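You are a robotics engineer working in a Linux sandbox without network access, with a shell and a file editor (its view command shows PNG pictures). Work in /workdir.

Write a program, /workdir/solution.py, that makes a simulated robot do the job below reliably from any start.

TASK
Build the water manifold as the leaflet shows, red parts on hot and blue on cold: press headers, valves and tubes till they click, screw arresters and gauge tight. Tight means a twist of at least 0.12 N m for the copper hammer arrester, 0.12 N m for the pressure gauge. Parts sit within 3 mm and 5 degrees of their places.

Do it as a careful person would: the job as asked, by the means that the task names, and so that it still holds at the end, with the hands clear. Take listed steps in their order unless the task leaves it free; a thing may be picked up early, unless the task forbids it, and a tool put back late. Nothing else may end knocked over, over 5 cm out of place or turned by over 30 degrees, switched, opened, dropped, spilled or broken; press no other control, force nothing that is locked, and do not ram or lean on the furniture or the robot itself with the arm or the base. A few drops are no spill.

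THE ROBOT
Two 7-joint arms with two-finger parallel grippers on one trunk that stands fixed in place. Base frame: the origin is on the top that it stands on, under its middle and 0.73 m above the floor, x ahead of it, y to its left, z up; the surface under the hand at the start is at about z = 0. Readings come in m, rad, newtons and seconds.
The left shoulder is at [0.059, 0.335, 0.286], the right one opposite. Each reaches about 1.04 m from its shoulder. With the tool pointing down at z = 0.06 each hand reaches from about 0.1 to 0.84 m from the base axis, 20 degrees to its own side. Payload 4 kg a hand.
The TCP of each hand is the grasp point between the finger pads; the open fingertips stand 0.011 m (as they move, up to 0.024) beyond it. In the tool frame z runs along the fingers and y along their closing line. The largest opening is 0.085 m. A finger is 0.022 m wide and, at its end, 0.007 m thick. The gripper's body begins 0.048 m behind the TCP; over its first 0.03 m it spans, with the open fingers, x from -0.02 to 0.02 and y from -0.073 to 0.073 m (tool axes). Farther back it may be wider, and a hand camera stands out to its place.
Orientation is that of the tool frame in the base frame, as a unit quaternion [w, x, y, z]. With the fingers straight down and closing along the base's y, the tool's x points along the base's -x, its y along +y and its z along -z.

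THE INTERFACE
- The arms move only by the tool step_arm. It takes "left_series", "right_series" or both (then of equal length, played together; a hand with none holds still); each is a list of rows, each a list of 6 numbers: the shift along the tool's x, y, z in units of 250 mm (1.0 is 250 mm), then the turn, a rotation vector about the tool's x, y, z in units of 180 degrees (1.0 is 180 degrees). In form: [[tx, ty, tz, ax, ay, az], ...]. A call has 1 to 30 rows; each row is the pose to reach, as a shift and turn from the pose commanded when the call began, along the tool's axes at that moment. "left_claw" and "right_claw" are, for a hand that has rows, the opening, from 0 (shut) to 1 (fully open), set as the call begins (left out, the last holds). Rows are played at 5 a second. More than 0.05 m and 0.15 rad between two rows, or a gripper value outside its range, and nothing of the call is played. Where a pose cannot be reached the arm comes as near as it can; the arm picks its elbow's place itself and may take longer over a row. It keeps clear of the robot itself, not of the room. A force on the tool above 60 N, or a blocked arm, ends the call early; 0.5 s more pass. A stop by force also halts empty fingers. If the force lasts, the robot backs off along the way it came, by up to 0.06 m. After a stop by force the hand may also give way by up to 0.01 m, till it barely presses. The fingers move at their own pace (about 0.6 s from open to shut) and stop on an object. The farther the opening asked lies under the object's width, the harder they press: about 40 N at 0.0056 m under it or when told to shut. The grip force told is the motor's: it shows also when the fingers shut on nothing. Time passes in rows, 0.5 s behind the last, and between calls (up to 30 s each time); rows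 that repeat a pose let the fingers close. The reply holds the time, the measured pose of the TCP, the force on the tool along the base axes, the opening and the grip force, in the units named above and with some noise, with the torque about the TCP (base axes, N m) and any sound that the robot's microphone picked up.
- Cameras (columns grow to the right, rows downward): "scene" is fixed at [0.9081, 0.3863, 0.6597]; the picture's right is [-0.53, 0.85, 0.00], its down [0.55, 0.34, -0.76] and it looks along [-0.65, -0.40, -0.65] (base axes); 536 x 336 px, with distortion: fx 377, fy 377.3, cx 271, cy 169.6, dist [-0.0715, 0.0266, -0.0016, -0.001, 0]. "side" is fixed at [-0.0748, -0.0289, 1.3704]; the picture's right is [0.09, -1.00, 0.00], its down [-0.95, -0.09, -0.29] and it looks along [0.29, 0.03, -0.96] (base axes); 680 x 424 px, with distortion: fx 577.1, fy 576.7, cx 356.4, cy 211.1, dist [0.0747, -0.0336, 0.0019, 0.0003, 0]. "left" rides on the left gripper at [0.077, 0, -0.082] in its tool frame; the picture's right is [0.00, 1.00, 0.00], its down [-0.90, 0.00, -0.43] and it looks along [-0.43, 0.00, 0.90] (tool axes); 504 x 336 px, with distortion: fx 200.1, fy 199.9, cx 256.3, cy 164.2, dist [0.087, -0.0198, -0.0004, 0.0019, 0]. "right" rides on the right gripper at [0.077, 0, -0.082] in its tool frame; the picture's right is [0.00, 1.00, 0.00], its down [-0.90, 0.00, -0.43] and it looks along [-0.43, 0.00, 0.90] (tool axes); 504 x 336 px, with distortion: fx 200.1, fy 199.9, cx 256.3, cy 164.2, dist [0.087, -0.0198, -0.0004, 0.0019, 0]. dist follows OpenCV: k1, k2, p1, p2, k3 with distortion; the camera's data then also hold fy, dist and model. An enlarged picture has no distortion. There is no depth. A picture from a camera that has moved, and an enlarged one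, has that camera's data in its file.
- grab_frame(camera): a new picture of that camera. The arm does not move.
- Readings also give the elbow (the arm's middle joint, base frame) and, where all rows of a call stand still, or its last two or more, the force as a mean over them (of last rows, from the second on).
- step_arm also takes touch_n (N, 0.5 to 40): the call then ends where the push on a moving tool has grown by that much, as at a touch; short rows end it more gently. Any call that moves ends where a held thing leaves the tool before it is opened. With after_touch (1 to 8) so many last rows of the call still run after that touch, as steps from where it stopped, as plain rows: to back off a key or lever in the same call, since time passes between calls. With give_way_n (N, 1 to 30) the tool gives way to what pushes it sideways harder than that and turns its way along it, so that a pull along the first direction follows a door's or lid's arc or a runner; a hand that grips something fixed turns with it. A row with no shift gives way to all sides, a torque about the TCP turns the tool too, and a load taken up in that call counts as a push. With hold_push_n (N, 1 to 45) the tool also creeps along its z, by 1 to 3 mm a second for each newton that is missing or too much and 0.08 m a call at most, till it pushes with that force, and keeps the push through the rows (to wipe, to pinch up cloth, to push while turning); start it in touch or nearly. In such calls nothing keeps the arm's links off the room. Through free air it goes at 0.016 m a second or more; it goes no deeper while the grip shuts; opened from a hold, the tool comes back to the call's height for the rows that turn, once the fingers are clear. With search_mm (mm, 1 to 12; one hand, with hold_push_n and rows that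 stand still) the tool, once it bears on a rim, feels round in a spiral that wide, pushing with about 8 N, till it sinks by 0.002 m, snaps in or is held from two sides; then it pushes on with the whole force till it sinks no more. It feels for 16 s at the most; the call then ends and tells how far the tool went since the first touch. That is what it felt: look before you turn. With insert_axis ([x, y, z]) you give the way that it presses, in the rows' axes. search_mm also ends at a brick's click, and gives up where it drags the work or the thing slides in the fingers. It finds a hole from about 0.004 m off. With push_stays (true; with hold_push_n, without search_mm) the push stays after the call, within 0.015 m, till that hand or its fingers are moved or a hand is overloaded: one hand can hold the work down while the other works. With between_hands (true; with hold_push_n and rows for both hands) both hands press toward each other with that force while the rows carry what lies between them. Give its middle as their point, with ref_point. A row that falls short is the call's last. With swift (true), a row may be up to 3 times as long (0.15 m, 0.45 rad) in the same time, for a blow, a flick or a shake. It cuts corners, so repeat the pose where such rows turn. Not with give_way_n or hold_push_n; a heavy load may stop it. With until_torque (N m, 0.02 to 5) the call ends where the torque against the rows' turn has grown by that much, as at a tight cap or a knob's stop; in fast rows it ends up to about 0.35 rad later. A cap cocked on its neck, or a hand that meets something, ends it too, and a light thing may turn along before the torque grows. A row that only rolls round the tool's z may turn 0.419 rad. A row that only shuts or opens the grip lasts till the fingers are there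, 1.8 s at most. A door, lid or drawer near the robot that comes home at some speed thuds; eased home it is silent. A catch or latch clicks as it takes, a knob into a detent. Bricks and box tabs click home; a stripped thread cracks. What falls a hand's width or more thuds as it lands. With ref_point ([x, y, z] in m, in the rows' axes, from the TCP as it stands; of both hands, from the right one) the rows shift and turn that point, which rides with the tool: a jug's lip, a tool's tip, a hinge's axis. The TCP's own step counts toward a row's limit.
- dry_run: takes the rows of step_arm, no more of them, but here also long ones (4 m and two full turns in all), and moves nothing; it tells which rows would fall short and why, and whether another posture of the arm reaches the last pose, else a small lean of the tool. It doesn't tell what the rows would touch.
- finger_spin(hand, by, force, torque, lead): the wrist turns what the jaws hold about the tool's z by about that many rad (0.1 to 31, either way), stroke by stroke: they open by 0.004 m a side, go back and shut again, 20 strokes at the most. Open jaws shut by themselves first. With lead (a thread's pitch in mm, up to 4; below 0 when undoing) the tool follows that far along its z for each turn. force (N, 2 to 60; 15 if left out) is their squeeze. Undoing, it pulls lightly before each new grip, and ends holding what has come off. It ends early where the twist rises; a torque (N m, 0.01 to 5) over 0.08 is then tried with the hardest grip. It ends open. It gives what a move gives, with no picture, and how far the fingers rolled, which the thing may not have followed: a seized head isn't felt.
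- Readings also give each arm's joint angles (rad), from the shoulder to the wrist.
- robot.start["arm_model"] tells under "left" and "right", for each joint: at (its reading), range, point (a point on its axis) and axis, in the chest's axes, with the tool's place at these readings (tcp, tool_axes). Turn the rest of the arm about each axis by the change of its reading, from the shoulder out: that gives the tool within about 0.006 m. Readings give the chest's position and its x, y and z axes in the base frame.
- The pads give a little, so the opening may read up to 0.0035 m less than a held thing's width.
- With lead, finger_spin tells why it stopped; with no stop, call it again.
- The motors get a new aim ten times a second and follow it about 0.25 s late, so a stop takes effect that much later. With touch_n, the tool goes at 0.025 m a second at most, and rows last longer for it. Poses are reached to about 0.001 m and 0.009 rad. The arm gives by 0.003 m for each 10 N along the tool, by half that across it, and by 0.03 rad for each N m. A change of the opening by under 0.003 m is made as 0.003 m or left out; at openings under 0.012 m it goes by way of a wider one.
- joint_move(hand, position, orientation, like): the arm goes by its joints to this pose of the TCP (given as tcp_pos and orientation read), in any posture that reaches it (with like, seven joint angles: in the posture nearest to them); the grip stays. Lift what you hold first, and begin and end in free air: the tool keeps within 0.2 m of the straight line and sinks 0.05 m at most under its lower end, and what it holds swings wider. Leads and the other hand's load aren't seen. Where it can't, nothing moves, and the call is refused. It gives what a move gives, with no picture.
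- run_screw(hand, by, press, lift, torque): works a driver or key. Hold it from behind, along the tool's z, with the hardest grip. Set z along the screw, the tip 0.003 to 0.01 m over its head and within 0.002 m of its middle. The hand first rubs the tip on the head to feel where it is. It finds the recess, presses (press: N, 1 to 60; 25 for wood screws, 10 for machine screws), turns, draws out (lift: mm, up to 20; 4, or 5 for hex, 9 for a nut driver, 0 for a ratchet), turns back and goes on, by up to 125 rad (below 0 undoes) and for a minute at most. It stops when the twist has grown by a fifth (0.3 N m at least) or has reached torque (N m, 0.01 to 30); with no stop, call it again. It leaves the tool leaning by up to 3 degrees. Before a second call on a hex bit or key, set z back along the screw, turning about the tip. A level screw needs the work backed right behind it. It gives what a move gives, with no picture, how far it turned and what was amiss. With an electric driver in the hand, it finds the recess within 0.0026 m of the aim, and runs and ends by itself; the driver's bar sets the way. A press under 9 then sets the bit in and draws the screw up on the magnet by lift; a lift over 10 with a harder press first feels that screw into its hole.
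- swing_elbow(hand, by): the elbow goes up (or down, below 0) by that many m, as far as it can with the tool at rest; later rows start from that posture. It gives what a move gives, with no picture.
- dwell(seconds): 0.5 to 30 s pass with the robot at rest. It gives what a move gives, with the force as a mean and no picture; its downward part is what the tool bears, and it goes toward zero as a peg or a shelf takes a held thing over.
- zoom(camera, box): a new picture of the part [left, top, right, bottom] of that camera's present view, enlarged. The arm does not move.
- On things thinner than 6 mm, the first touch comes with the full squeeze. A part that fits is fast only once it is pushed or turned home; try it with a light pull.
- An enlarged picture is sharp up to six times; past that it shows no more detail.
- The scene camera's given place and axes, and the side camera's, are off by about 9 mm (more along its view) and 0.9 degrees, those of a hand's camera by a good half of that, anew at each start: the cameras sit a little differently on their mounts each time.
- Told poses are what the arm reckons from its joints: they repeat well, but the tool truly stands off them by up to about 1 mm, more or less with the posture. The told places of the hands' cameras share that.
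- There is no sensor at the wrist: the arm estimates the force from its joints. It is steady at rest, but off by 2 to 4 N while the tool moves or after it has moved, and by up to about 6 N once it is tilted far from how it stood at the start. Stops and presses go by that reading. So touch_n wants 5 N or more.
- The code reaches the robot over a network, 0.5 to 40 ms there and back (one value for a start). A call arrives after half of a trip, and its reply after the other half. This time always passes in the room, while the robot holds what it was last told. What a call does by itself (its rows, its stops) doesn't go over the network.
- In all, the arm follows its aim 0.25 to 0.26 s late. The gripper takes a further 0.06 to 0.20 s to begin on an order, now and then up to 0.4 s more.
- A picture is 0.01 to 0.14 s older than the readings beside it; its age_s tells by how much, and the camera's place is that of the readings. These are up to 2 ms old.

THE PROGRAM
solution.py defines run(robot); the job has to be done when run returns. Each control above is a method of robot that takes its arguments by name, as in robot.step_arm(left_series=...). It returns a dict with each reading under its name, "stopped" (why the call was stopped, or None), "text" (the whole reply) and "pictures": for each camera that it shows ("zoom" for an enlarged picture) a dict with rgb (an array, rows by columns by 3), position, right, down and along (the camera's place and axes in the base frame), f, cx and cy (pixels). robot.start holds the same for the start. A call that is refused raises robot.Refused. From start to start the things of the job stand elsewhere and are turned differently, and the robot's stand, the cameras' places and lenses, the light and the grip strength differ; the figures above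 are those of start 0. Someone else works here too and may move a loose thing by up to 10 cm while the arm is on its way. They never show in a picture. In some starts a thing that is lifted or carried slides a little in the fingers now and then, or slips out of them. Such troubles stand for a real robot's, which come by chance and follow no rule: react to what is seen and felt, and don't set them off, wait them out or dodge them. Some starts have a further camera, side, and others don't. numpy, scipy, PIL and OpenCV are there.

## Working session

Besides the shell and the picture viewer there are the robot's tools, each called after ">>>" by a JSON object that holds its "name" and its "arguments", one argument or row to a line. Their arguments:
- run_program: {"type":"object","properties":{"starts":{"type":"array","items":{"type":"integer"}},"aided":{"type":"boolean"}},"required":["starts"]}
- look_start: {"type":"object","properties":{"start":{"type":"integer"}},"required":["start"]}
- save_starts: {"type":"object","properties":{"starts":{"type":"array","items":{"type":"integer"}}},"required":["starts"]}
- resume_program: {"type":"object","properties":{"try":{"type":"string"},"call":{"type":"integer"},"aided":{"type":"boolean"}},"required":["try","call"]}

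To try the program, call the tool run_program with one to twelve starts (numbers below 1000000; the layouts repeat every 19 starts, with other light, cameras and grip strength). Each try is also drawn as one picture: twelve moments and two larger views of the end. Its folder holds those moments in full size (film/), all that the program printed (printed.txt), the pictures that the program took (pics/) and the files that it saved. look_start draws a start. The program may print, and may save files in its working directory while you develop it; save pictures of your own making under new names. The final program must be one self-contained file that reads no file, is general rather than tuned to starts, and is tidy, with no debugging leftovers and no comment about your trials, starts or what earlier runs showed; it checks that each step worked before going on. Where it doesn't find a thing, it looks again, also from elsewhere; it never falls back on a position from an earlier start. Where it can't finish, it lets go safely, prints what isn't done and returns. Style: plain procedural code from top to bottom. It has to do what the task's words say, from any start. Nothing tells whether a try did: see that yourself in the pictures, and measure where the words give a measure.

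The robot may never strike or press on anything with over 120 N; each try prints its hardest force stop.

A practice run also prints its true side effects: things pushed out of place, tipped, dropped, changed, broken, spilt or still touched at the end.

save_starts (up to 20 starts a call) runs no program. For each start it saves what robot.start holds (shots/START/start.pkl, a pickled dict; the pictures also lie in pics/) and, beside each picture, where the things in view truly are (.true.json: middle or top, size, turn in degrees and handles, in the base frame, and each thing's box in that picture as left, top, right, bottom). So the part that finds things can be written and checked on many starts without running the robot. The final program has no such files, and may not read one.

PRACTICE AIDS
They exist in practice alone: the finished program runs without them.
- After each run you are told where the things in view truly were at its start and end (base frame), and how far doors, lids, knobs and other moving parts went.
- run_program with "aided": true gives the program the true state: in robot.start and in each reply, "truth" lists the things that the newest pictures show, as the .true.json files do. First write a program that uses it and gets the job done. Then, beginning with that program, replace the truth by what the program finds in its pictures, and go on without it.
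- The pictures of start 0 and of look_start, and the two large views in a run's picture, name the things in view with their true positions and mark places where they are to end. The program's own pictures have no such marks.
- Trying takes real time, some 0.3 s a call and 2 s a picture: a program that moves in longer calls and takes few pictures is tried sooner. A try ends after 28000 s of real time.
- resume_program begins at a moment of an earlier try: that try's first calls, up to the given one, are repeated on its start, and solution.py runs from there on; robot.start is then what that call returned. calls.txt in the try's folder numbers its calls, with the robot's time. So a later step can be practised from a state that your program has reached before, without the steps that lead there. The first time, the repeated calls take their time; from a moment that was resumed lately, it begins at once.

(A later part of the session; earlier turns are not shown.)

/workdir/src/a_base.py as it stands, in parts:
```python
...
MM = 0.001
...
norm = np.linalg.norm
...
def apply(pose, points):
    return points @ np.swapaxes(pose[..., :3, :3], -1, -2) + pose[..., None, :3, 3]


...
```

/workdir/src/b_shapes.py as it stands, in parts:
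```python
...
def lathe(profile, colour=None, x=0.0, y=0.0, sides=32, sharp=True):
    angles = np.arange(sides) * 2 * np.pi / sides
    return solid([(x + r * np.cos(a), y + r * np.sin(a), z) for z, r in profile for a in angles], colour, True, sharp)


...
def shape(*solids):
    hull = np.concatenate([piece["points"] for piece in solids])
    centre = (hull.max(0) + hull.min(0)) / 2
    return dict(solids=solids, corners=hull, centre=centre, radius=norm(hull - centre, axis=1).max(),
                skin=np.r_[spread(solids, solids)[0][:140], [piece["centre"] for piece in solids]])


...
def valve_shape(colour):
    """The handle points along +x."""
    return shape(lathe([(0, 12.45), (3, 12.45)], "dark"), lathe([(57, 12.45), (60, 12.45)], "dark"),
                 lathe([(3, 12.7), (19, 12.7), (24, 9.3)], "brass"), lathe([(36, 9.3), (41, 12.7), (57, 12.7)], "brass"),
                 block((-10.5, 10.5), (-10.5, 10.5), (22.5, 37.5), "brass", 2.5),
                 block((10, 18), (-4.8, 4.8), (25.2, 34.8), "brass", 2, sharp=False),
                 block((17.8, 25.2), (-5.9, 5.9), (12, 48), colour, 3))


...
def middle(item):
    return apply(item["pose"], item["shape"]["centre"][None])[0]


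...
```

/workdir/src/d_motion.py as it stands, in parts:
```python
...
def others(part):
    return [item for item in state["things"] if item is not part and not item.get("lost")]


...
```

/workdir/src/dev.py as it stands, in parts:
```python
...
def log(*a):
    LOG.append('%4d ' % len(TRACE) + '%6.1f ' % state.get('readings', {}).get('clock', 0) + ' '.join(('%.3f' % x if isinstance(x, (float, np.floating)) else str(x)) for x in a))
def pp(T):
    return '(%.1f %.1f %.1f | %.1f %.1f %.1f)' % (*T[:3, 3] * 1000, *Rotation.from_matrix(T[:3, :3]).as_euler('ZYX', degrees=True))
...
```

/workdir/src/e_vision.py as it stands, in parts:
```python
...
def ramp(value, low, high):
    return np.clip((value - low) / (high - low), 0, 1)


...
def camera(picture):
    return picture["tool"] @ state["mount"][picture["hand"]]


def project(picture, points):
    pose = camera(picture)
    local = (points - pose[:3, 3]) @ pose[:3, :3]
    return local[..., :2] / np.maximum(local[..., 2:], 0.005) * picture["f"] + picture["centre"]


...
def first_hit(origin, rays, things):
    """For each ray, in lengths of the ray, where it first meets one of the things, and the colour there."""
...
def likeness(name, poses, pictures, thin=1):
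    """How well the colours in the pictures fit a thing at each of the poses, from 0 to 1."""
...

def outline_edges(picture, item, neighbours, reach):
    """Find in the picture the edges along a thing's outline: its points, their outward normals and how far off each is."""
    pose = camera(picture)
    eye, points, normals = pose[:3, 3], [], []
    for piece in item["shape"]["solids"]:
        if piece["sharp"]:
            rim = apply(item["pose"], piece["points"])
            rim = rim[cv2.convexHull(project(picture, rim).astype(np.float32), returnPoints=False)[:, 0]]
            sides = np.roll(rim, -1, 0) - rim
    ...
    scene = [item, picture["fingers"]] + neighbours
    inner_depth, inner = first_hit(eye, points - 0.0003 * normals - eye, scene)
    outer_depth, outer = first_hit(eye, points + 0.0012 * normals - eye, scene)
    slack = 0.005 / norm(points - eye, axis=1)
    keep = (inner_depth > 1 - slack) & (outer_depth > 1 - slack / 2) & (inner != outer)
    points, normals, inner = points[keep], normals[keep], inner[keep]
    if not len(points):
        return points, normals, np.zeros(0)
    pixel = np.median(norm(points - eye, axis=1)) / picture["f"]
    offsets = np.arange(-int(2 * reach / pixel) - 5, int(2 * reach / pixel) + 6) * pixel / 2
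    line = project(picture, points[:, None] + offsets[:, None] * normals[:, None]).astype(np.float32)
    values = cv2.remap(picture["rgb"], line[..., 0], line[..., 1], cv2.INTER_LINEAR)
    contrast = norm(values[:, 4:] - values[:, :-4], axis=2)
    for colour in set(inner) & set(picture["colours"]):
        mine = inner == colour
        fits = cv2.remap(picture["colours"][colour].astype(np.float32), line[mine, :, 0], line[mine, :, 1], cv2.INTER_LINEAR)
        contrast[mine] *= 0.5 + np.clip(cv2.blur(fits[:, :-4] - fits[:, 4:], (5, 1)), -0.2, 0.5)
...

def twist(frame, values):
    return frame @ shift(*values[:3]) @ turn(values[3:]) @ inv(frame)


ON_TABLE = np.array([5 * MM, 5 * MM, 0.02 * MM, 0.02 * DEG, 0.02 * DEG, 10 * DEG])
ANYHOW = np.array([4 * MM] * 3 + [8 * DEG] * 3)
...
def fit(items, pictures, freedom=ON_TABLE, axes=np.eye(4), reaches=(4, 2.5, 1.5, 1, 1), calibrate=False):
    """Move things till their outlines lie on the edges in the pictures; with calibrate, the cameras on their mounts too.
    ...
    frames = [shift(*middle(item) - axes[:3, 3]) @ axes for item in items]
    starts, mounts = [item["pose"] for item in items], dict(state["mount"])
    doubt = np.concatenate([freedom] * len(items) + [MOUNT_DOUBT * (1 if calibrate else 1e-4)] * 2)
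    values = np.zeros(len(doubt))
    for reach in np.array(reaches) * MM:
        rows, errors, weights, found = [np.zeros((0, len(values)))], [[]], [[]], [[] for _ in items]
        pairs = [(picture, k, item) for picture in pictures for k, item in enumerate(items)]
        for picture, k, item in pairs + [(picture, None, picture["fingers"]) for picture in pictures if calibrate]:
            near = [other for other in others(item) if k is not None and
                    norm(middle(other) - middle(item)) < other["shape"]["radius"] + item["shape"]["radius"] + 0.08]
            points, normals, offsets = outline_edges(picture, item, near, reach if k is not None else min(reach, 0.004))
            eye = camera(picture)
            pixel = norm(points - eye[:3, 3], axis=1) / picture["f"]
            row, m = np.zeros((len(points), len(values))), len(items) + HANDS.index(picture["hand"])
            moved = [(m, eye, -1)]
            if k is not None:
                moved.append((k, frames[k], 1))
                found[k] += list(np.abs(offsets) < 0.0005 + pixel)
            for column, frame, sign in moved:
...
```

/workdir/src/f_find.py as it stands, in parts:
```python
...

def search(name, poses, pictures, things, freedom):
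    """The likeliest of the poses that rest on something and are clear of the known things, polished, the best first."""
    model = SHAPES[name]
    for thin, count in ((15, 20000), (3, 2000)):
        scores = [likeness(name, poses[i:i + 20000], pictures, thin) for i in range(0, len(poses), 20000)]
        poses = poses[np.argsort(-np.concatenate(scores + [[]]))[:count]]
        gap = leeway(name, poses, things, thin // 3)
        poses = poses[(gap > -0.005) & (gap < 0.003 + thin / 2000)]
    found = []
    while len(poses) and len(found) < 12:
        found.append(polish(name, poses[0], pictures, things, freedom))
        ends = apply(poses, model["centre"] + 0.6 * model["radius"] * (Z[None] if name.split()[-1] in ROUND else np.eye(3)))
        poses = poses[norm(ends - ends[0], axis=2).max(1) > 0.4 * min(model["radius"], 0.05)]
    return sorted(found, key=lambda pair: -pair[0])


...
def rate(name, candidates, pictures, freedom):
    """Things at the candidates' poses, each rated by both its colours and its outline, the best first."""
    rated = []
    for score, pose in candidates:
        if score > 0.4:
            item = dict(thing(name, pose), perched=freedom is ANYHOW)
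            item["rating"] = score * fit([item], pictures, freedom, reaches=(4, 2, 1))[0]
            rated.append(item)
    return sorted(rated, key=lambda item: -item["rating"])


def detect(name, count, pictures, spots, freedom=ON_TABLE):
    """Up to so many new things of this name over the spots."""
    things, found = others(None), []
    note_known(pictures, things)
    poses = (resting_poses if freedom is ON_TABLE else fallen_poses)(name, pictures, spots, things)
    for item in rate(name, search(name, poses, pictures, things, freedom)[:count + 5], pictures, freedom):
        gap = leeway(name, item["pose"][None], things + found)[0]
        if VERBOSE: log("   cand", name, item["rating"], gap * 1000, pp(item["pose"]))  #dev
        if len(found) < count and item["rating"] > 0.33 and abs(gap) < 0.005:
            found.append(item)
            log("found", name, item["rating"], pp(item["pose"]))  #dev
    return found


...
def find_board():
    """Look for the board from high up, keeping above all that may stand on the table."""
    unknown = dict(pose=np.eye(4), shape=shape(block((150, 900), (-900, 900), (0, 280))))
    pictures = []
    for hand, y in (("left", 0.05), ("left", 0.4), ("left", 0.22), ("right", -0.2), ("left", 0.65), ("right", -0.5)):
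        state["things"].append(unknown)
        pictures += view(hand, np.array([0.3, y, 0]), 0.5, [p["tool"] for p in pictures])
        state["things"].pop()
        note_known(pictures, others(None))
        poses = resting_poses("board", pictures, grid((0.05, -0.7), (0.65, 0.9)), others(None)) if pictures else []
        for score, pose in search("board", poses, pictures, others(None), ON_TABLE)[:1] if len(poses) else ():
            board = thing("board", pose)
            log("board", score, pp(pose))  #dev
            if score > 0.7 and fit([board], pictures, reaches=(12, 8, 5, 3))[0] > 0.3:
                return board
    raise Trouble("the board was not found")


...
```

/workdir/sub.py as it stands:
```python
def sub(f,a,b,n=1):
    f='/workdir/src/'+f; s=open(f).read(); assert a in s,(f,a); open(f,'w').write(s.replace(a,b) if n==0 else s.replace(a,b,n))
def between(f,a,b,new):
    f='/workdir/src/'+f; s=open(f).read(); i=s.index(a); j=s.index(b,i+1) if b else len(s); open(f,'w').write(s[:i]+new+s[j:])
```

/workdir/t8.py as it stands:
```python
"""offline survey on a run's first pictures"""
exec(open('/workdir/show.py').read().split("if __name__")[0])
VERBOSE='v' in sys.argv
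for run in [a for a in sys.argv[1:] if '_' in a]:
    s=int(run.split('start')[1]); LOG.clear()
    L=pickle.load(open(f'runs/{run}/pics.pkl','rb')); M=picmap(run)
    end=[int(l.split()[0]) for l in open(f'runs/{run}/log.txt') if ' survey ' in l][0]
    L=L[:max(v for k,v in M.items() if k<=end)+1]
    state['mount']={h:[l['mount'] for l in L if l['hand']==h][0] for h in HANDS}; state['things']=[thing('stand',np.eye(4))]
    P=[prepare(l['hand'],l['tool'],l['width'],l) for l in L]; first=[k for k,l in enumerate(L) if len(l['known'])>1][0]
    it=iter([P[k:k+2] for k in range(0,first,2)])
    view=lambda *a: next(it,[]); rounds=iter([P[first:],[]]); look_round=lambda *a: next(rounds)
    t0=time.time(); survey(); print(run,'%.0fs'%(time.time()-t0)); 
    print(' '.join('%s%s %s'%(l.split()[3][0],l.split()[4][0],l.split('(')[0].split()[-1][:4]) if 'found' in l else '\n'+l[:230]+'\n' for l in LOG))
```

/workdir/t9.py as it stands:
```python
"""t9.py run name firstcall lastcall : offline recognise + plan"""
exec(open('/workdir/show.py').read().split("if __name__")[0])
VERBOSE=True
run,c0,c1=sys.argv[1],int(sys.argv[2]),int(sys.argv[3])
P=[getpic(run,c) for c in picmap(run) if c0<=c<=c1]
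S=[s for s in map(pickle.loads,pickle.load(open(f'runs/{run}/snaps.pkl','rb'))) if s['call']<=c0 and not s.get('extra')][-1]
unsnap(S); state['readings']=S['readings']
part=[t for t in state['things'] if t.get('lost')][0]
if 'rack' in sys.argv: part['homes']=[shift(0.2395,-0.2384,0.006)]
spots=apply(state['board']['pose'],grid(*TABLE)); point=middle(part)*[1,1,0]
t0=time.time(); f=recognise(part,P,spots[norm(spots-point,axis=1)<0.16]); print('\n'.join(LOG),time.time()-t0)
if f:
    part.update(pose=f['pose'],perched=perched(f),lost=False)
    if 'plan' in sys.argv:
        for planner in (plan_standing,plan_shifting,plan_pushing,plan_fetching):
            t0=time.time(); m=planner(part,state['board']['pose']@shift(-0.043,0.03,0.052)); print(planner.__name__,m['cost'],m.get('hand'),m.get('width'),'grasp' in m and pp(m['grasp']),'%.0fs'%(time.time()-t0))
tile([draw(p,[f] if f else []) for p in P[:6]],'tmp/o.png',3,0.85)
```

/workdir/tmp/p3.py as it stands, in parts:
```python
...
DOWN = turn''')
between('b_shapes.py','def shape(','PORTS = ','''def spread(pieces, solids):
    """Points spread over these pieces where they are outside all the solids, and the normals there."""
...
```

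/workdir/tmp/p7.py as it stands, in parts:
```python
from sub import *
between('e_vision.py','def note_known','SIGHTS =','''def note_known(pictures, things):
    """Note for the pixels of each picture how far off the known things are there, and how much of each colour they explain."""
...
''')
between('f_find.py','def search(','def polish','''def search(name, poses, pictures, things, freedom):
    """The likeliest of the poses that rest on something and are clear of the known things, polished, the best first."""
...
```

```bash
cd /workdir && cat > tmp/p8.py <<'E'
from sub import *
sub('b_shapes.py','''shape(lathe([(0, 12.45), (3, 12.45)], "dark"), lathe([(57, 12.45), (60, 12.45)], "dark"),''','''shape(lathe([(0, 12.45), (3, 12.45)]), lathe([(57, 12.45), (60, 12.45)]),''')
sub('f_find.py','def search(name, poses, pictures, things, freedom):','def search(name, poses, pictures, things, freedom, most):')
sub('f_find.py','len(found) < 12','len(found) < most')
sub('f_find.py','''search(name, poses, pictures, things, freedom)[:count + 5]''','''search(name, poses, pictures, things, freedom, 30 if freedom is ANYHOW else 2 * count + 5)''')
sub('f_find.py','''others(None), ON_TABLE)[:1]''','''others(None), ON_TABLE, 4)[:1]''')
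sub('f_find.py','''reaches=(4, 2, 1))[0]''','''reaches=(5, 3, 2, 1))[0]''')
E
python tmp/p8.py; python t9.py 017_start9 473 479 plan | cut -c1-120 | (head -7; tail -5); python t8.py 017_start0 017_start2 | cut -c1-150
```

```text
   0 1215.6    cand red valve 0.481 7.253 (294.0 77.5 28.2 | -143.1 23.1 -8.8)
   0 1215.6    cand red valve 0.448 -7.748 (283.5 17.4 67.3 | 123.2 -6.1 178.6)
   0 1215.6    cand red valve 0.409 1.982 (293.1 50.4 20.1 | -172.3 4.0 -10.7)
   0 1215.6 found red valve 0.409 (293.1 50.4 20.1 | -172.3 4.0 -10.7)
   0 1215.6    cand red valve 0.403 -9.934 (290.6 41.0 79.8 | -171.4 3.4 177.7)
   0 1215.6    cand red valve 0.391 -6.532 (271.0 48.3 91.8 | -115.6 22.4 -171.4)
   0 1215.6    cand red valve 0.386 -8.461 (295.2 56.1 19.9 | -165.2 7.2 -6.2)
017_start0 51s

   0    0.0 board 0.941 (292.0 24.0 0.0 | 0.2 0.0 0.0)
 rr 0.66 br 0.40 a0 0.58 a0 0.57 bh 0.45 rh 0.52 rv 0.67 rv 0.62 rv 0.60 bv 0.57 bv 0.54 bv 0.46 g0 0.44 
   0    0.0 survey [0.83 0.84 0.53 0.8  0.85 0.75 0.78 0.89 0.89 0.83 0.82 0.7  0.68 0.57] (284.2 26.2 0.0 | -0.3 -0.0 -0.0) ['(80.6 -1.4 -79.2 | 90.2

017_start2 79s

   0    0.0 board 0.927 (281.0 25.0 0.0 | 1.4 0.0 0.0)
 rr 0.64 br 0.68 a0 0.61 a0 0.40 bh 0.53 rh 0.66 rv 0.69 rv 0.61 rv 0.61 bv 0.69 bv 0.64 g0 0.44 
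   0    0.0 survey [0.91 0.82 0.84 0.93 0.49 0.8  0.87 0.9  0.88 0.81 0.91 0.95 0.6 ] (285.6 26.8 -0.0 | 0.0 -0.0 -0.0) ['(72.9 3.2 -86.5 | 90.6 0.1 -
 bv 0.41 
   0    0.0 survey [0.9  0.81 0.84 0.6  0.56 0.8  0.87 0.9  0.89 0.8  0.91 0.95 0.6  0.69] (285.7 26.8 -0.0 | -0.0 -0.0 -0.0) ['(73.0 3.3 -86.4 | 90.6
```

```bash
cd /workdir && cat > tmp/p9.py <<'E'
from sub import *
sub('e_vision.py','''def twist(frame, values):''','''def outline_strength(picture, item):
    """For points along a thing's outline, how clearly an edge runs along it there, from 0 to 1."""
    points, normals, _ = outline(picture, item)
    centres = project(picture, points)
    across = project(picture, points + MM * normals) - centres
    across /= norm(across, axis=1, keepdims=True)
    line = (centres[:, None] + np.arange(-1, 1.1, 0.5)[:, None] * across[:, None]).astype(np.float32)
    if not len(line):
        return np.zeros(0)
    gx, gy = (cv2.remap(cv2.Scharr(picture["rgb"], -1, *way) / 32, line[..., 0], line[..., 1], cv2.INTER_LINEAR) for way in ((1, 0), (0, 1)))
    ax, ay = across.T[..., None, None]
    return ramp(norm(gx * ax + gy * ay, axis=2) - 1.5 * norm(gx * ay - gy * ax, axis=2), 1, 8).max(1)


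def twist(frame, values):''')
between('e_vision.py','def outline_edges','    pixel = np.median(norm(points - eye','''def outline(picture, item):
    """The points of a thing's outline that a picture should show, their outward normals and the colours inside them."""
    eye, points, normals = camera(picture)[:3, 3], [], []
    for piece in item["shape"]["solids"]:
        if piece["sharp"]:
            rim = apply(item["pose"], piece["points"])
            rim = rim[cv2.convexHull(project(picture, rim).astype(np.float32), returnPoints=False)[:, 0]]
            sides = np.roll(rim, -1, 0) - rim
            marks = np.r_[0, np.cumsum(norm(sides, axis=1))]
            at = np.arange(0, marks[-1], 0.0015 + marks[-1] / 300)
            k = np.searchsorted(marks, at, "right") - 1
            points.append(rim[k] + sides[k] * ((at - marks[k]) / np.diff(marks)[k])[:, None])
            normal = np.cross(sides[k], points[-1] - eye)
            normals.append(normal / norm(normal, axis=1, keepdims=True) * np.sign((normal * (points[-1] - rim.mean(0))).sum(1))[:, None])
    points, normals = np.concatenate(points), np.concatenate(normals)
    keep = (np.abs(project(picture, points) - picture["size"] / 2) < picture["size"] / 2 - 5).all(1)
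    points, normals = points[keep], normals[keep]
    if not len(points):
        return points, normals, np.zeros(0, object)
    near = [other for other in others(item) if "name" in item and
            norm(middle(other) - middle(item)) < other["shape"]["radius"] + item["shape"]["radius"] + 0.08]
    scene = [item, picture["fingers"]] + near
    inner_depth, inner = first_hit(eye, points - 0.0003 * normals - eye, scene)
    outer_depth, outer = first_hit(eye, points + 0.0012 * normals - eye, scene)
    slack = 0.005 / norm(points - eye, axis=1)
    keep = (inner_depth > 1 - slack) & (outer_depth > 1 - slack / 2) & (inner != outer)
    return points[keep], normals[keep], inner[keep]


def outline_edges(picture, item, reach):
    """Find in the picture the edges along a thing's outline: its points, their outward normals and how far off each is."""
    eye, (points, normals, inner) = camera(picture)[:3, 3], outline(picture, item)
    if not len(points):
        return points, normals, np.zeros(0)
''')
sub('e_vision.py','''            near = [other for other in others(item) if k is not None and
                    norm(middle(other) - middle(item)) < other["shape"]["radius"] + item["shape"]["radius"] + 0.08]
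            points, normals, offsets = outline_edges(picture, item, near, reach''','''            points, normals, offsets = outline_edges(picture, item, reach''')
sub('f_find.py','''            item["rating"] = score * fit([item], pictures, freedom, reaches=(5, 3, 2, 1))[0]
''','''            share = fit([item], pictures, freedom, reaches=(5, 3, 2, 1))[0]
            strength = np.concatenate([outline_strength(picture, item) for picture in pictures])
            score = likeness(name, item["pose"][None], pictures)[0]
            item["rating"] = score * strength.sum() / (len(strength) + 30)
            item["dev"] = np.round([score, share, strength.sum() / (len(strength) + 30), len(strength)], 2)  #dev
''')
sub('f_find.py','''item["rating"], gap * 1000,''','''item["rating"], item["dev"], gap * 1000,''')
sub('f_find.py','''log("found", name, item["rating"], pp(item["pose"]))''','''log("found", name, item["rating"], pp(item["pose"]), item["dev"])''')
E
python tmp/p9.py; python t9.py 017_start9 473 479 plan | cut -c1-140 | (head -9; tail -5); python tmp/d1.py;  python t8.py 017_start0 v | cut -c1-120 | grep -v '^$' | head -70
```

```text
   0 1215.6    cand red valve 0.339 [  0.55   0.63   0.61 794.  ] -2.264 (283.4 21.0 27.4 | -176.1 -70.1 95.6)
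   0 1215.6 found red valve 0.339 (283.4 21.0 27.4 | -176.1 -70.1 95.6) [  0.55   0.63   0.61 794.  ]
   0 1215.6    cand red valve 0.291 [  0.59   0.63   0.5  763.  ] -7.530 (281.7 14.8 42.5 | 139.8 -56.0 138.7)
   0 1215.6    cand red valve 0.272 [  0.6    0.59   0.45 695.  ] -2.629 (287.9 82.6 45.1 | -163.4 20.2 -58.8)
   0 1215.6    cand red valve 0.256 [  0.57   0.58   0.45 804.  ] -8.944 (279.5 34.5 19.4 | -113.4 -54.9 28.5)
   0 1215.6    cand red valve 0.252 [  0.62   0.56   0.41 655.  ] -3.101 (290.9 81.3 40.3 | -162.6 19.8 -45.8)
   0 1215.6    cand red valve 0.227 [  0.63   0.66   0.36 449.  ] -3.905 (294.0 77.5 28.2 | -143.1 23.1 -8.8)
   0 1215.6    cand red valve 0.227 [  0.59   0.56   0.38 493.  ] -8.798 (270.5 11.8 69.0 | 91.8 -23.1 176.5)
   0 1215.6    cand red valve 0.221 [  0.62   0.51   0.36 541.  ] -7.600 (291.5 55.6 78.2 | -171.4 3.8 163.4)
0.7783375314861462 (278.5 80.1 26.7 | 179.4 -69.1 -88.8) [0.277 0.05  0.033] [0.605] {'brass': (np.float64(0.41), 1026), 'red': (np.float64(0.89), 1383)} [-0.001]
[0.635] {'brass': (np.float64(0.42), 611), 'red': (np.float64(0.94), 665)}
481600 [3.259 3.825 5.486 5.645 5.673 6.143 6.252 6.538] [0.572 0.543 0.266 0.289 0.418 0.625 0.696 0.521] [0.528 0.589 0.351 0.526 0.563 0.584 0.522 0.541] [-2.263 -2.349 -4.391 -2.349 -2.263 -1.666 -4.321 -7.263]
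017_start0 54s
   0    0.0 board 0.941 (292.0 24.0 0.0 | 0.2 0.0 0.0)
 
   0    0.0    cand red rack 0.673 [  0.88   0.73   0.76 936.  ] -0.005 (301.7 340.8 -0.0 | -179.6 -0.0 0.0)
 rr 0.67 
   0    0.0    cand red rack 0.635 [  0.83   0.65   0.77 881.  ] -13.000 (301.8 341.4 -0.0 | 1.0 0.0 0.0)
 
   0    0.0    cand red rack 0.633 [  0.83   0.73   0.76 936.  ] -13.000 (301.7 340.8 -0.0 | 0.4 0.0 -0.0)
 
   0    0.0    cand red rack 0.304 [  0.67   0.49   0.46 936.  ] -12.997 (362.1 341.2 -0.0 | 179.3 0.0 -0.0)
 
   0    0.0    cand red rack 0.263 [  0.69   0.46   0.38 922.  ] -9.976 (300.1 330.7 -0.0 | 171.1 -0.0 0.0)
 
   0    0.0    cand red rack 0.246 [  0.69   0.45   0.36 871.  ] -11.266 (300.3 353.3 -0.0 | -167.4 0.0 -0.0)
 
   0    0.0    cand red rack 0.194 [  0.59   0.48   0.33 886.  ] -12.081 (292.4 310.6 -0.0 | 150.7 0.0 0.0)
 
   0    0.0    cand blue rack 0.457 [  0.76   0.5    0.6  800.  ] 0.014 (302.4 -287.7 0.0 | 0.6 0.0 -0.0)
 br 0.45 
   0    0.0    cand blue rack 0.420 [  0.69   0.53   0.61 775.  ] -13.000 (302.1 -286.7 0.0 | 179.8 0.0 -0.0)
 
   0    0.0    cand blue rack 0.262 [  0.63   0.4    0.41 873.  ] -12.999 (302.0 -286.4 0.0 | 15.7 -0.0 0.0)
 
   0    0.0    cand blue rack 0.231 [  0.55   0.43   0.42 845.  ] -12.996 (236.1 -288.5 0.0 | 3.4 -0.0 0.0)
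 
   0    0.0    cand blue rack 0.208 [  0.53   0.43   0.4  840.  ] -13.000 (302.5 -288.7 0.0 | -165.8 0.0 -0.0)
 
   0    0.0    cand blue rack 0.198 [  0.59   0.34   0.34 770.  ] -8.207 (299.0 -303.2 0.0 | 163.2 -0.0 -0.0)
 
   0    0.0    cand blue rack 0.196 [  0.57   0.4    0.34 798.  ] -10.484 (304.2 -304.2 0.0 | 12.2 0.0 0.0)
 
   0    0.0    cand arrester 0.633 [  0.81   0.7    0.78 657.  ] 0.045 (393.3 209.2 13.5 | -21.8 90.0 -4.4)
 a0 0.63 
   0    0.0    cand arrester 0.625 [  0.82   0.68   0.76 657.  ] -12.941 (393.9 210.1 13.5 | -26.9 90.0 -9.0)
 
   0    0.0    cand arrester 0.531 [  0.82   0.67   0.65 239.  ] 0.060 (504.2 -311.3 13.5 | 29.2 90.0 176.4)
 a0 0.53 
   0    0.0    cand arrester 0.306 [  0.6    0.54   0.51 257.  ] -12.591 (506.0 -318.9 13.5 | 9.0 90.0 172.6)
 
   0    0.0    cand arrester 0.219 [ 0.45  0.65  0.49 72.  ] 0.030 (-79.1 -368.0 13.4 | -105.9 90.0 163.9)
 
   0    0.0    cand arrester 0.132 [  0.3    0.54   0.45 217.  ] -9.295 (424.7 -367.9 13.5 | 30.9 90.0 0.0)
 
   0    0.0    cand arrester 0.118 [ 0.67  0.47  0.18 92.  ] -9.346 (484.1 -322.9 0.0 | 1.5 0.0 -0.0)
 
   0    0.0    cand arrester 0.096 [  0.48   0.23   0.2  140.  ] 0.022 (-83.1 20.1 13.4 | 99.2 90.0 -169.9)
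 
   0    0.0    cand arrester 0.002 [ 0.48  0.31  0.   51.  ] 0.012 (-28.9 383.7 13.4 | 69.0 90.0 -156.6)
 
   0    0.0    cand blue header 0.411 [   0.63    0.67    0.65 3884.  ] 0.010 (461.8 -8.2 0.0 | -1.1 0.0 -0.0)
 bh 0.41 
   0    0.0    cand blue header 0.336 [   0.57    0.62    0.59 3794.  ] -14.892 (460.9 -62.7 0.0 | -1.4 -0.0 -0.0)
 
   0    0.0    cand blue header 0.268 [   0.55    0.5     0.49 3775.  ] -14.185 (457.1 -63.2 0.0 | -4.2 0.0 0.0)
 
   0    0.0    cand blue header 0.202 [   0.5     0.47    0.4  3717.  ] -14.604 (462.2 -7.9 0.0 | -6.6 -0.0 -0.0)
 
   0    0.0    cand blue header 0.186 [   0.51    0.43    0.36 3881.  ] -14.616 (459.5 -8.4 0.0 | 5.5 -0.0 -0.0)
 
   0    0.0    cand blue header 0.149 [   0.44    0.41    0.34 2920.  ] -14.197 (432.5 -7.9 15.3 | -107.6 90.0 -112.3)
 
   0    0.0    cand blue header 0.017 [ 0.45  0.12  0.04 61.  ] 0.021 (-127.5 383.9 15.3 | 162.8 90.0 -106.8)
 
   0    0.0    cand red header 0.495 [   0.7     0.73    0.7  3818.  ] 0.008 (400.9 27.2 0.0 | 4.4 -0.0 0.0)
 rh 0.49 
   0    0.0    cand red header 0.416 [   0.61    0.7     0.68 3826.  ] -14.887 (401.0 27.2 0.0 | -175.8 0.0 0.0)
 
   0    0.0    cand red header 0.352 [   0.57    0.66    0.62 3625.  ] -14.840 (396.4 82.0 0.0 | -175.5 -0.0 -0.0)
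 
   0    0.0    cand red header 0.308 [   0.53    0.64    0.58 3492.  ] -14.851 (396.4 82.3 0.0 | 4.5 0.0 0.0)
```

```bash
cd /workdir && wc -l src/*.py && cat mk.py && ls runs | tail -12
```

```text
   63 src/a_base.py
  169 src/b_shapes.py
   66 src/c_kin.py
  212 src/d_motion.py
   54 src/dev.py
  266 src/e_vision.py
  222 src/f_find.py
  256 src/g_plan.py
  422 src/h_job.py
 1730 total
"""mk.py [final | run call | exp/file.py] : build solution.py"""
import glob,sys,pickle
src=''.join(open(f).read() for f in sorted(glob.glob('/workdir/src/[a-h]_*.py')))
args=sys.argv[1:]
if args==['final']:
    src=''.join(l for l in src.splitlines(True) if not l.rstrip().endswith('#dev'))
else:
    src+=open('/workdir/src/dev.py').read()+''.join(open(f).read() for f in args if f.endswith('.py'))
    args=[a for a in args if not a.endswith('.py')]
    if args:
        S=[s for s in map(pickle.loads,pickle.load(open(f'/workdir/runs/{args[0]}/snaps.pkl','rb'))) if s['call']<=int(args[1]) and not s.get('extra')][-1]
        P=pickle.load(open('/workdir/shots/0/start.pkl','rb'))['pictures']
        S['lens']={h:dict(P[h],rgb=P[h]['rgb'][:,:,:0]) for h in ('left','right')}
        src+='RESUME = %r\n'%pickle.dumps(S); print('resume at call',S['call'])
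compile(src,'solution.py','exec'); open('/workdir/solution.py','w').write(src); print(len(src.splitlines()),'lines')
011_start4
012_start0
013_start0
014_start0
015_start0
016_start0
017_start0
017_start12
017_start2
017_start4
017_start6
017_start9
```

```bash
cd /workdir && cat src/a_base.py src/b_shapes.py
```

```text
import functools
import itertools

import cv2
import numpy as np
from scipy.sparse.csgraph import dijkstra
from scipy.spatial import ConvexHull
from scipy.spatial.transform import Rotation

MM = 0.001
DEG = np.pi / 180
X, Y, Z = np.eye(3)
HANDS = ("left", "right")
inv = np.linalg.inv
norm = np.linalg.norm
state = {}


class Trouble(Exception):
    """A step did not work out."""


def shift(x=0.0, y=0.0, z=0.0):
    pose = np.eye(4)
    pose[:3, 3] = x, y, z
    return pose


def turn(vector):
    pose = np.eye(4)
    pose[:3, :3] = cv2.Rodrigues(np.asarray(vector, float))[0]
    return pose


def apply(pose, points):
    return points @ np.swapaxes(pose[..., :3, :3], -1, -2) + pose[..., None, :3, 3]


def rotvec(pose):
    return Rotation.from_matrix(pose[:3, :3]).as_rotvec()


def spins(axis, angles):
    """Rotation matrices about one coordinate axis (0, 1 or 2) for an array of angles."""
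    i, j = (axis + 1) % 3, (axis + 2) % 3
    result = np.zeros(np.shape(angles) + (3, 3))
    result[..., axis, axis] = 1
    result[..., i, i] = result[..., j, j] = np.cos(angles)
    result[..., j, i] = np.sin(angles)
    result[..., i, j] = -np.sin(angles)
    return result


def yaws(count):
    return np.array([turn(Z * 2 * np.pi * k / count) for k in range(count)])


def slants(count):
    """Turns that spread the z axis evenly over all directions."""
    return np.array([turn(Z * 2.39996 * k) @ turn(Y * np.arccos(1 - 2 * k / (count - 1))) for k in range(count)])


DOWN = turn(Y * np.pi)


# ---------------------------------------------------------------- what things look like (mm)

def solid(points, colour, round_=False, sharp=True):
    """A convex piece of a thing. Only sharp pieces are used for measuring outlines."""
    hull = ConvexHull(np.asarray(points, float) * MM)
    return dict(points=hull.points[hull.vertices], faces=hull.points[hull.simplices], normals=hull.equations[:, :3],
                planes=np.unique(hull.equations.round(6), axis=0), centre=(hull.max_bound + hull.min_bound) / 2,
                half=(hull.max_bound - hull.min_bound) / 2, colour=colour, round=round_, sharp=sharp)


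def block(xs, ys, zs, colour=None, radius=0.0, sharp=True):
    inner = np.array(list(itertools.product(*[(min(a) + radius, max(a) - radius) for a in (xs, ys, zs)])))
    ball = np.array([d / norm(d) for d in np.array(list(itertools.product((-1.0, 0, 1), repeat=3))) if d.any()])
    return solid((inner[:, None] + radius * ball).reshape(-1, 3), colour, sharp=sharp)


def lathe(profile, colour=None, x=0.0, y=0.0, sides=32, sharp=True):
    angles = np.arange(sides) * 2 * np.pi / sides
    return solid([(x + r * np.cos(a), y + r * np.sin(a), z) for z, r in profile for a in angles], colour, True, sharp)


def spread(pieces, solids):
    """Points spread over these pieces where they are outside all the solids, and the normals there."""
    random, faces = np.random.default_rng(0), np.concatenate([piece["faces"] for piece in pieces])
    area = norm(np.cross(faces[:, 1] - faces[:, 0], faces[:, 2] - faces[:, 0]), axis=1)
    chosen = random.choice(len(faces), 400, p=area / area.sum())
    points = (faces[chosen] * random.dirichlet([1, 1, 1], 400)[..., None]).sum(1)
    normals = np.concatenate([piece["normals"] for piece in pieces])[chosen]
    outer = np.all([((points + MM * normals) @ s["planes"][:, :3].T + s["planes"][:, 3]).max(1) > 0 for s in solids], axis=0)
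    return points[outer], normals[outer]


def shape(*solids):
    hull = np.concatenate([piece["points"] for piece in solids])
    centre = (hull.max(0) + hull.min(0)) / 2
    return dict(solids=solids, corners=hull, centre=centre, radius=norm(hull - centre, axis=1).max(),
                skin=np.r_[spread(solids, solids)[0][:140], [piece["centre"] for piece in solids]])


PORTS = {"red": (-82.5, -27.5, 27.5, 82.5), "blue": (-110, -55, 0, 55, 110)}
HEADER_END = {"red": 116, "blue": 143.5}
ROW_X = {"red": -43, "blue": 43}
RACK_SLOTS = (-60, 0, 60)


def header_shape(colour):
    """Origin under the middle, the three copper stubs toward +y, the brass studs toward -y."""
    ports, end = PORTS[colour], HEADER_END[colour]
    return shape(block((-15, 15), (-end, end), (0, 30), "dark", 3),
                 *[block((-15.3, 15.3), (y + 26, y + 29), (0, 30.3), colour, 1.4, sharp=False) for y in ports[:-1]],
                 *[lathe([(30, 12.2), (34, 12.2)], "brass", y=y, sides=6) for y in ports],
                 *[lathe([(34, 5.8), (44, 5.8)], "brass", y=y) for y in ports[:-3]],
                 *[lathe([(34, 7.9), (49.5, 7.9), (51, 6.4)], "copper", y=y) for y in ports[-3:]])


def valve_shape(colour):
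    """The handle points along +x."""
    return shape(lathe([(0, 12.45), (3, 12.45)]), lathe([(57, 12.45), (60, 12.45)]),
                 lathe([(3, 12.7), (19, 12.7), (24, 9.3)], "brass"), lathe([(36, 9.3), (41, 12.7), (57, 12.7)], "brass"),
                 block((-10.5, 10.5), (-10.5, 10.5), (22.5, 37.5), "brass", 2.5),
                 block((10, 18), (-4.8, 4.8), (25.2, 34.8), "brass", 2, sharp=False),
                 block((17.8, 25.2), (-5.9, 5.9), (12, 48), colour, 3))


def clip_solids(colour, end):
    x, y = ROW_X[colour], end * HEADER_END[colour]
    return [block((x - 19.9, x - 15.5), (y - end * 21.7, y), (15.5, 34.3), colour, sharp=False),
            block((x + 15.5, x + 19.9), (y - end * 21.7, y), (15.5, 34.3), colour, sharp=False),
            block((x - 19.9, x + 19.9), (y + end * 0.5, y + end * 4.4), (15.5, 34.3), colour, sharp=False),
            block((x - 19.9, x + 19.9), (y - end * 21.7, y + end * 4.4), (15.5, 18), colour, sharp=False)]


SHAPES = {
    "board": shape(block((-80, 80), (-165, 165), (0, 15.5), "wood"),
                   *[s for colour in ROW_X for end in (-1, 1) for s in clip_solids(colour, end)]),
    "rack": shape(block((-90, 90), (-20, 20), (0, 26), "wood")),
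    "gauge": shape(lathe([(0, 11.7), (13, 11.7)], "brass"), lathe([(13, 8), (27, 8)], "brass"),
                   lathe([(27, 24), (46, 24), (47.7, 22.3)], sharp=False), lathe([(47.7, 22), (48, 22)], "white")),
    "arrester": shape(lathe([(0, 12), (13, 12)], "brass", sharp=False), lathe([(13, 6.5), (17, 6.5)], "brass"),
                      lathe([(17, 8), (22, 13.45), (92.3, 13.45), (99.5, 8.9)], "copper")),
}
for tint in PORTS:
    SHAPES[tint + " header"] = header_shape(tint)
    SHAPES[tint + " valve"] = valve_shape(tint)
    SHAPES[tint + " tube"] = shape(lathe([(0, 7), (2, 8), (88, 8), (90, 7)], tint), lathe([(-0.1, 5.8), (0, 5.8)]), lathe([(90, 5.8), (90.1, 5.8)]))
    SHAPES[tint + " rack"] = shape(*SHAPES["rack"]["solids"], *[lathe([(26, 8), (94, 8), (96, 7)], tint, x=x) for x in RACK_SLOTS])

# The robot's own mast and arm bases in the base frame; round the board, the leaflet and the neighbouring work.
SHAPES["stand"] = shape(lathe([(0, 52), (60, 52)]), block((-90, 85), (-32, 32), (35, 100)), block((-300, 30), (-30, 30), (100, 900)),
                        *[lathe([(z0, r), (z1, r)], x=60, y=y) for y in (-330, 330) for z0, z1, r in ((0, 170, 49), (170, 370, 62))])
SHAPES["leaflet"] = shape(block((0, 60), (-213, 213), (0, 308)))
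SHAPES["neighbours"] = shape(block((171, 248), (-1000, -393), (0, 14)), block((171, 248), (-1000, -410), (0, 47)),
                             block((255, 440), (-1000, -530), (0, 270)), block((-30, 130), (-1000, -435), (0, 10)))
SHAPES["unknown"] = shape(lathe([(0, 30), (30, 30)]))
LEAFLET_PLACE = shift(0.236) @ turn(Y * 30 * DEG)
TABLE = np.array([[-0.36, -0.56], [0.435, 0.368]])


def thing(name, pose):
    return dict(name=name, kind=name.split()[-1], shape=SHAPES[name], pose=pose)


def middle(item):
    return apply(item["pose"], item["shape"]["centre"][None])[0]


def corners(item):
    return apply(item["pose"], item["shape"]["corners"])


def on_table(points, margin):
    return (np.abs(apply(inv(state["board"]["pose"]), points)[..., :2] - TABLE.mean(0)) < np.ptp(TABLE, axis=0) / 2 - margin).all(-1)


def fingertip(width):
    """How far the fingertips stand beyond the TCP at this opening."""
    return np.sqrt(0.05715 ** 2 - (width / 2 - 0.0047) ** 2) - 0.0324


FINGER_POINTS = 48


def gripper_balls(width):
    """Balls (x, y, z, radius in the tool frame) that stand for the hand, with more margin away from the fingers."""
    y, z = width / 2 / MM, fingertip(width) / MM
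    finger = [(x, y + out, z - back, 0) for x in (-11, -4, 4, 11)
              for out, back in ((0, 0), (7, 0), (13, 6), (13, 18), (13, 30), (0, 18))]
    links = [(x, *ball) for x in (-9, 9) for ball in ((y + 11, z - 38, 10), (y + 23, z - 48, 11), (y / 2 + 40, -55, 13), (59, -76, 14))]
    links += [(0, 23, -69, 22), (0, 23, -88, 24), (-38, 12, -103, 24), (55, 25, -155, 28)]
    body = [(0, 0, -69, 22), (0, 0, -115, 43), (0, 0, -148, 44), (55, 0, -115, 18), (81.5, 0, -100, 26)]
    body += [(0, 0, -back, 56) for back in (190, 230, 270, 310)]
    return np.concatenate([np.multiply(half, [1, side, 1, 1]) for half in (finger, links) for side in (1, -1)] + [body]) * MM


def gripper_thing(pose, width):
    """The fingers as a hand camera sees them."""
    y, z = width / 2 / MM, fingertip(width) / MM
    pad = list(itertools.product((-11, 11), (y, y + 7), (z - 37.5, z - 0.7)))
    back = [(x, *p) for x in (-7.5, 7.5) for p in ((y + 1, z - 1), (y + 7, z - 1), (y + 13.5, z - 7), (y + 13.5, z - 38), (y + 1, z - 38))]
    link = [(x, *p) for x in (-20, 20) for p in ((y, z - 42), (y + 16, z - 33), (y + 34, z - 45), (72, -80), (0, -50))]
    return dict(pose=pose, shape=dict(solids=[solid(np.multiply(p, [1, side, 1]), "pad" if p is pad else None, sharp=p is pad)
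                                              for p in (pad, back, link) for side in (-1, 1)]))


def clearance(balls, things):
    """Least gap between each set of balls (..., n, 4) and the things or the table top."""
    points, radii = balls[..., :3].reshape(-1, 3), balls[..., 3].ravel()
    gap = np.minimum(points[:, 2] + 0.004 - radii, 0.05)
    for item in things:
        near = np.flatnonzero(norm(points - middle(item), axis=1) < item["shape"]["radius"] + radii + 0.04)
        local = apply(inv(item["pose"]), points[near])
        for piece in item["shape"]["solids"] if len(near) else ():
            out = np.abs(local - piece["centre"])
            if piece["round"]:
                out = np.c_[norm(out[:, :2], axis=1), np.full(len(out), -1.0), out[:, 2]]
            out = out - piece["half"]
            gap[near] = np.minimum(gap[near], norm(np.maximum(out, 0), axis=1) + np.minimum(out.max(1), 0) - radii[near])
    return gap.reshape(balls.shape[:-1]).min(-1)


def as_balls(points, radius=0.0):
    return np.concatenate([points, np.full(points.shape[:-1] + (1,), radius)], -1)


def place_balls(poses, balls):
    centres = apply(poses, balls[:, :3])
    return np.concatenate([centres, np.broadcast_to(balls[:, 3:], centres.shape[:-1] + (1,))], -1)
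```

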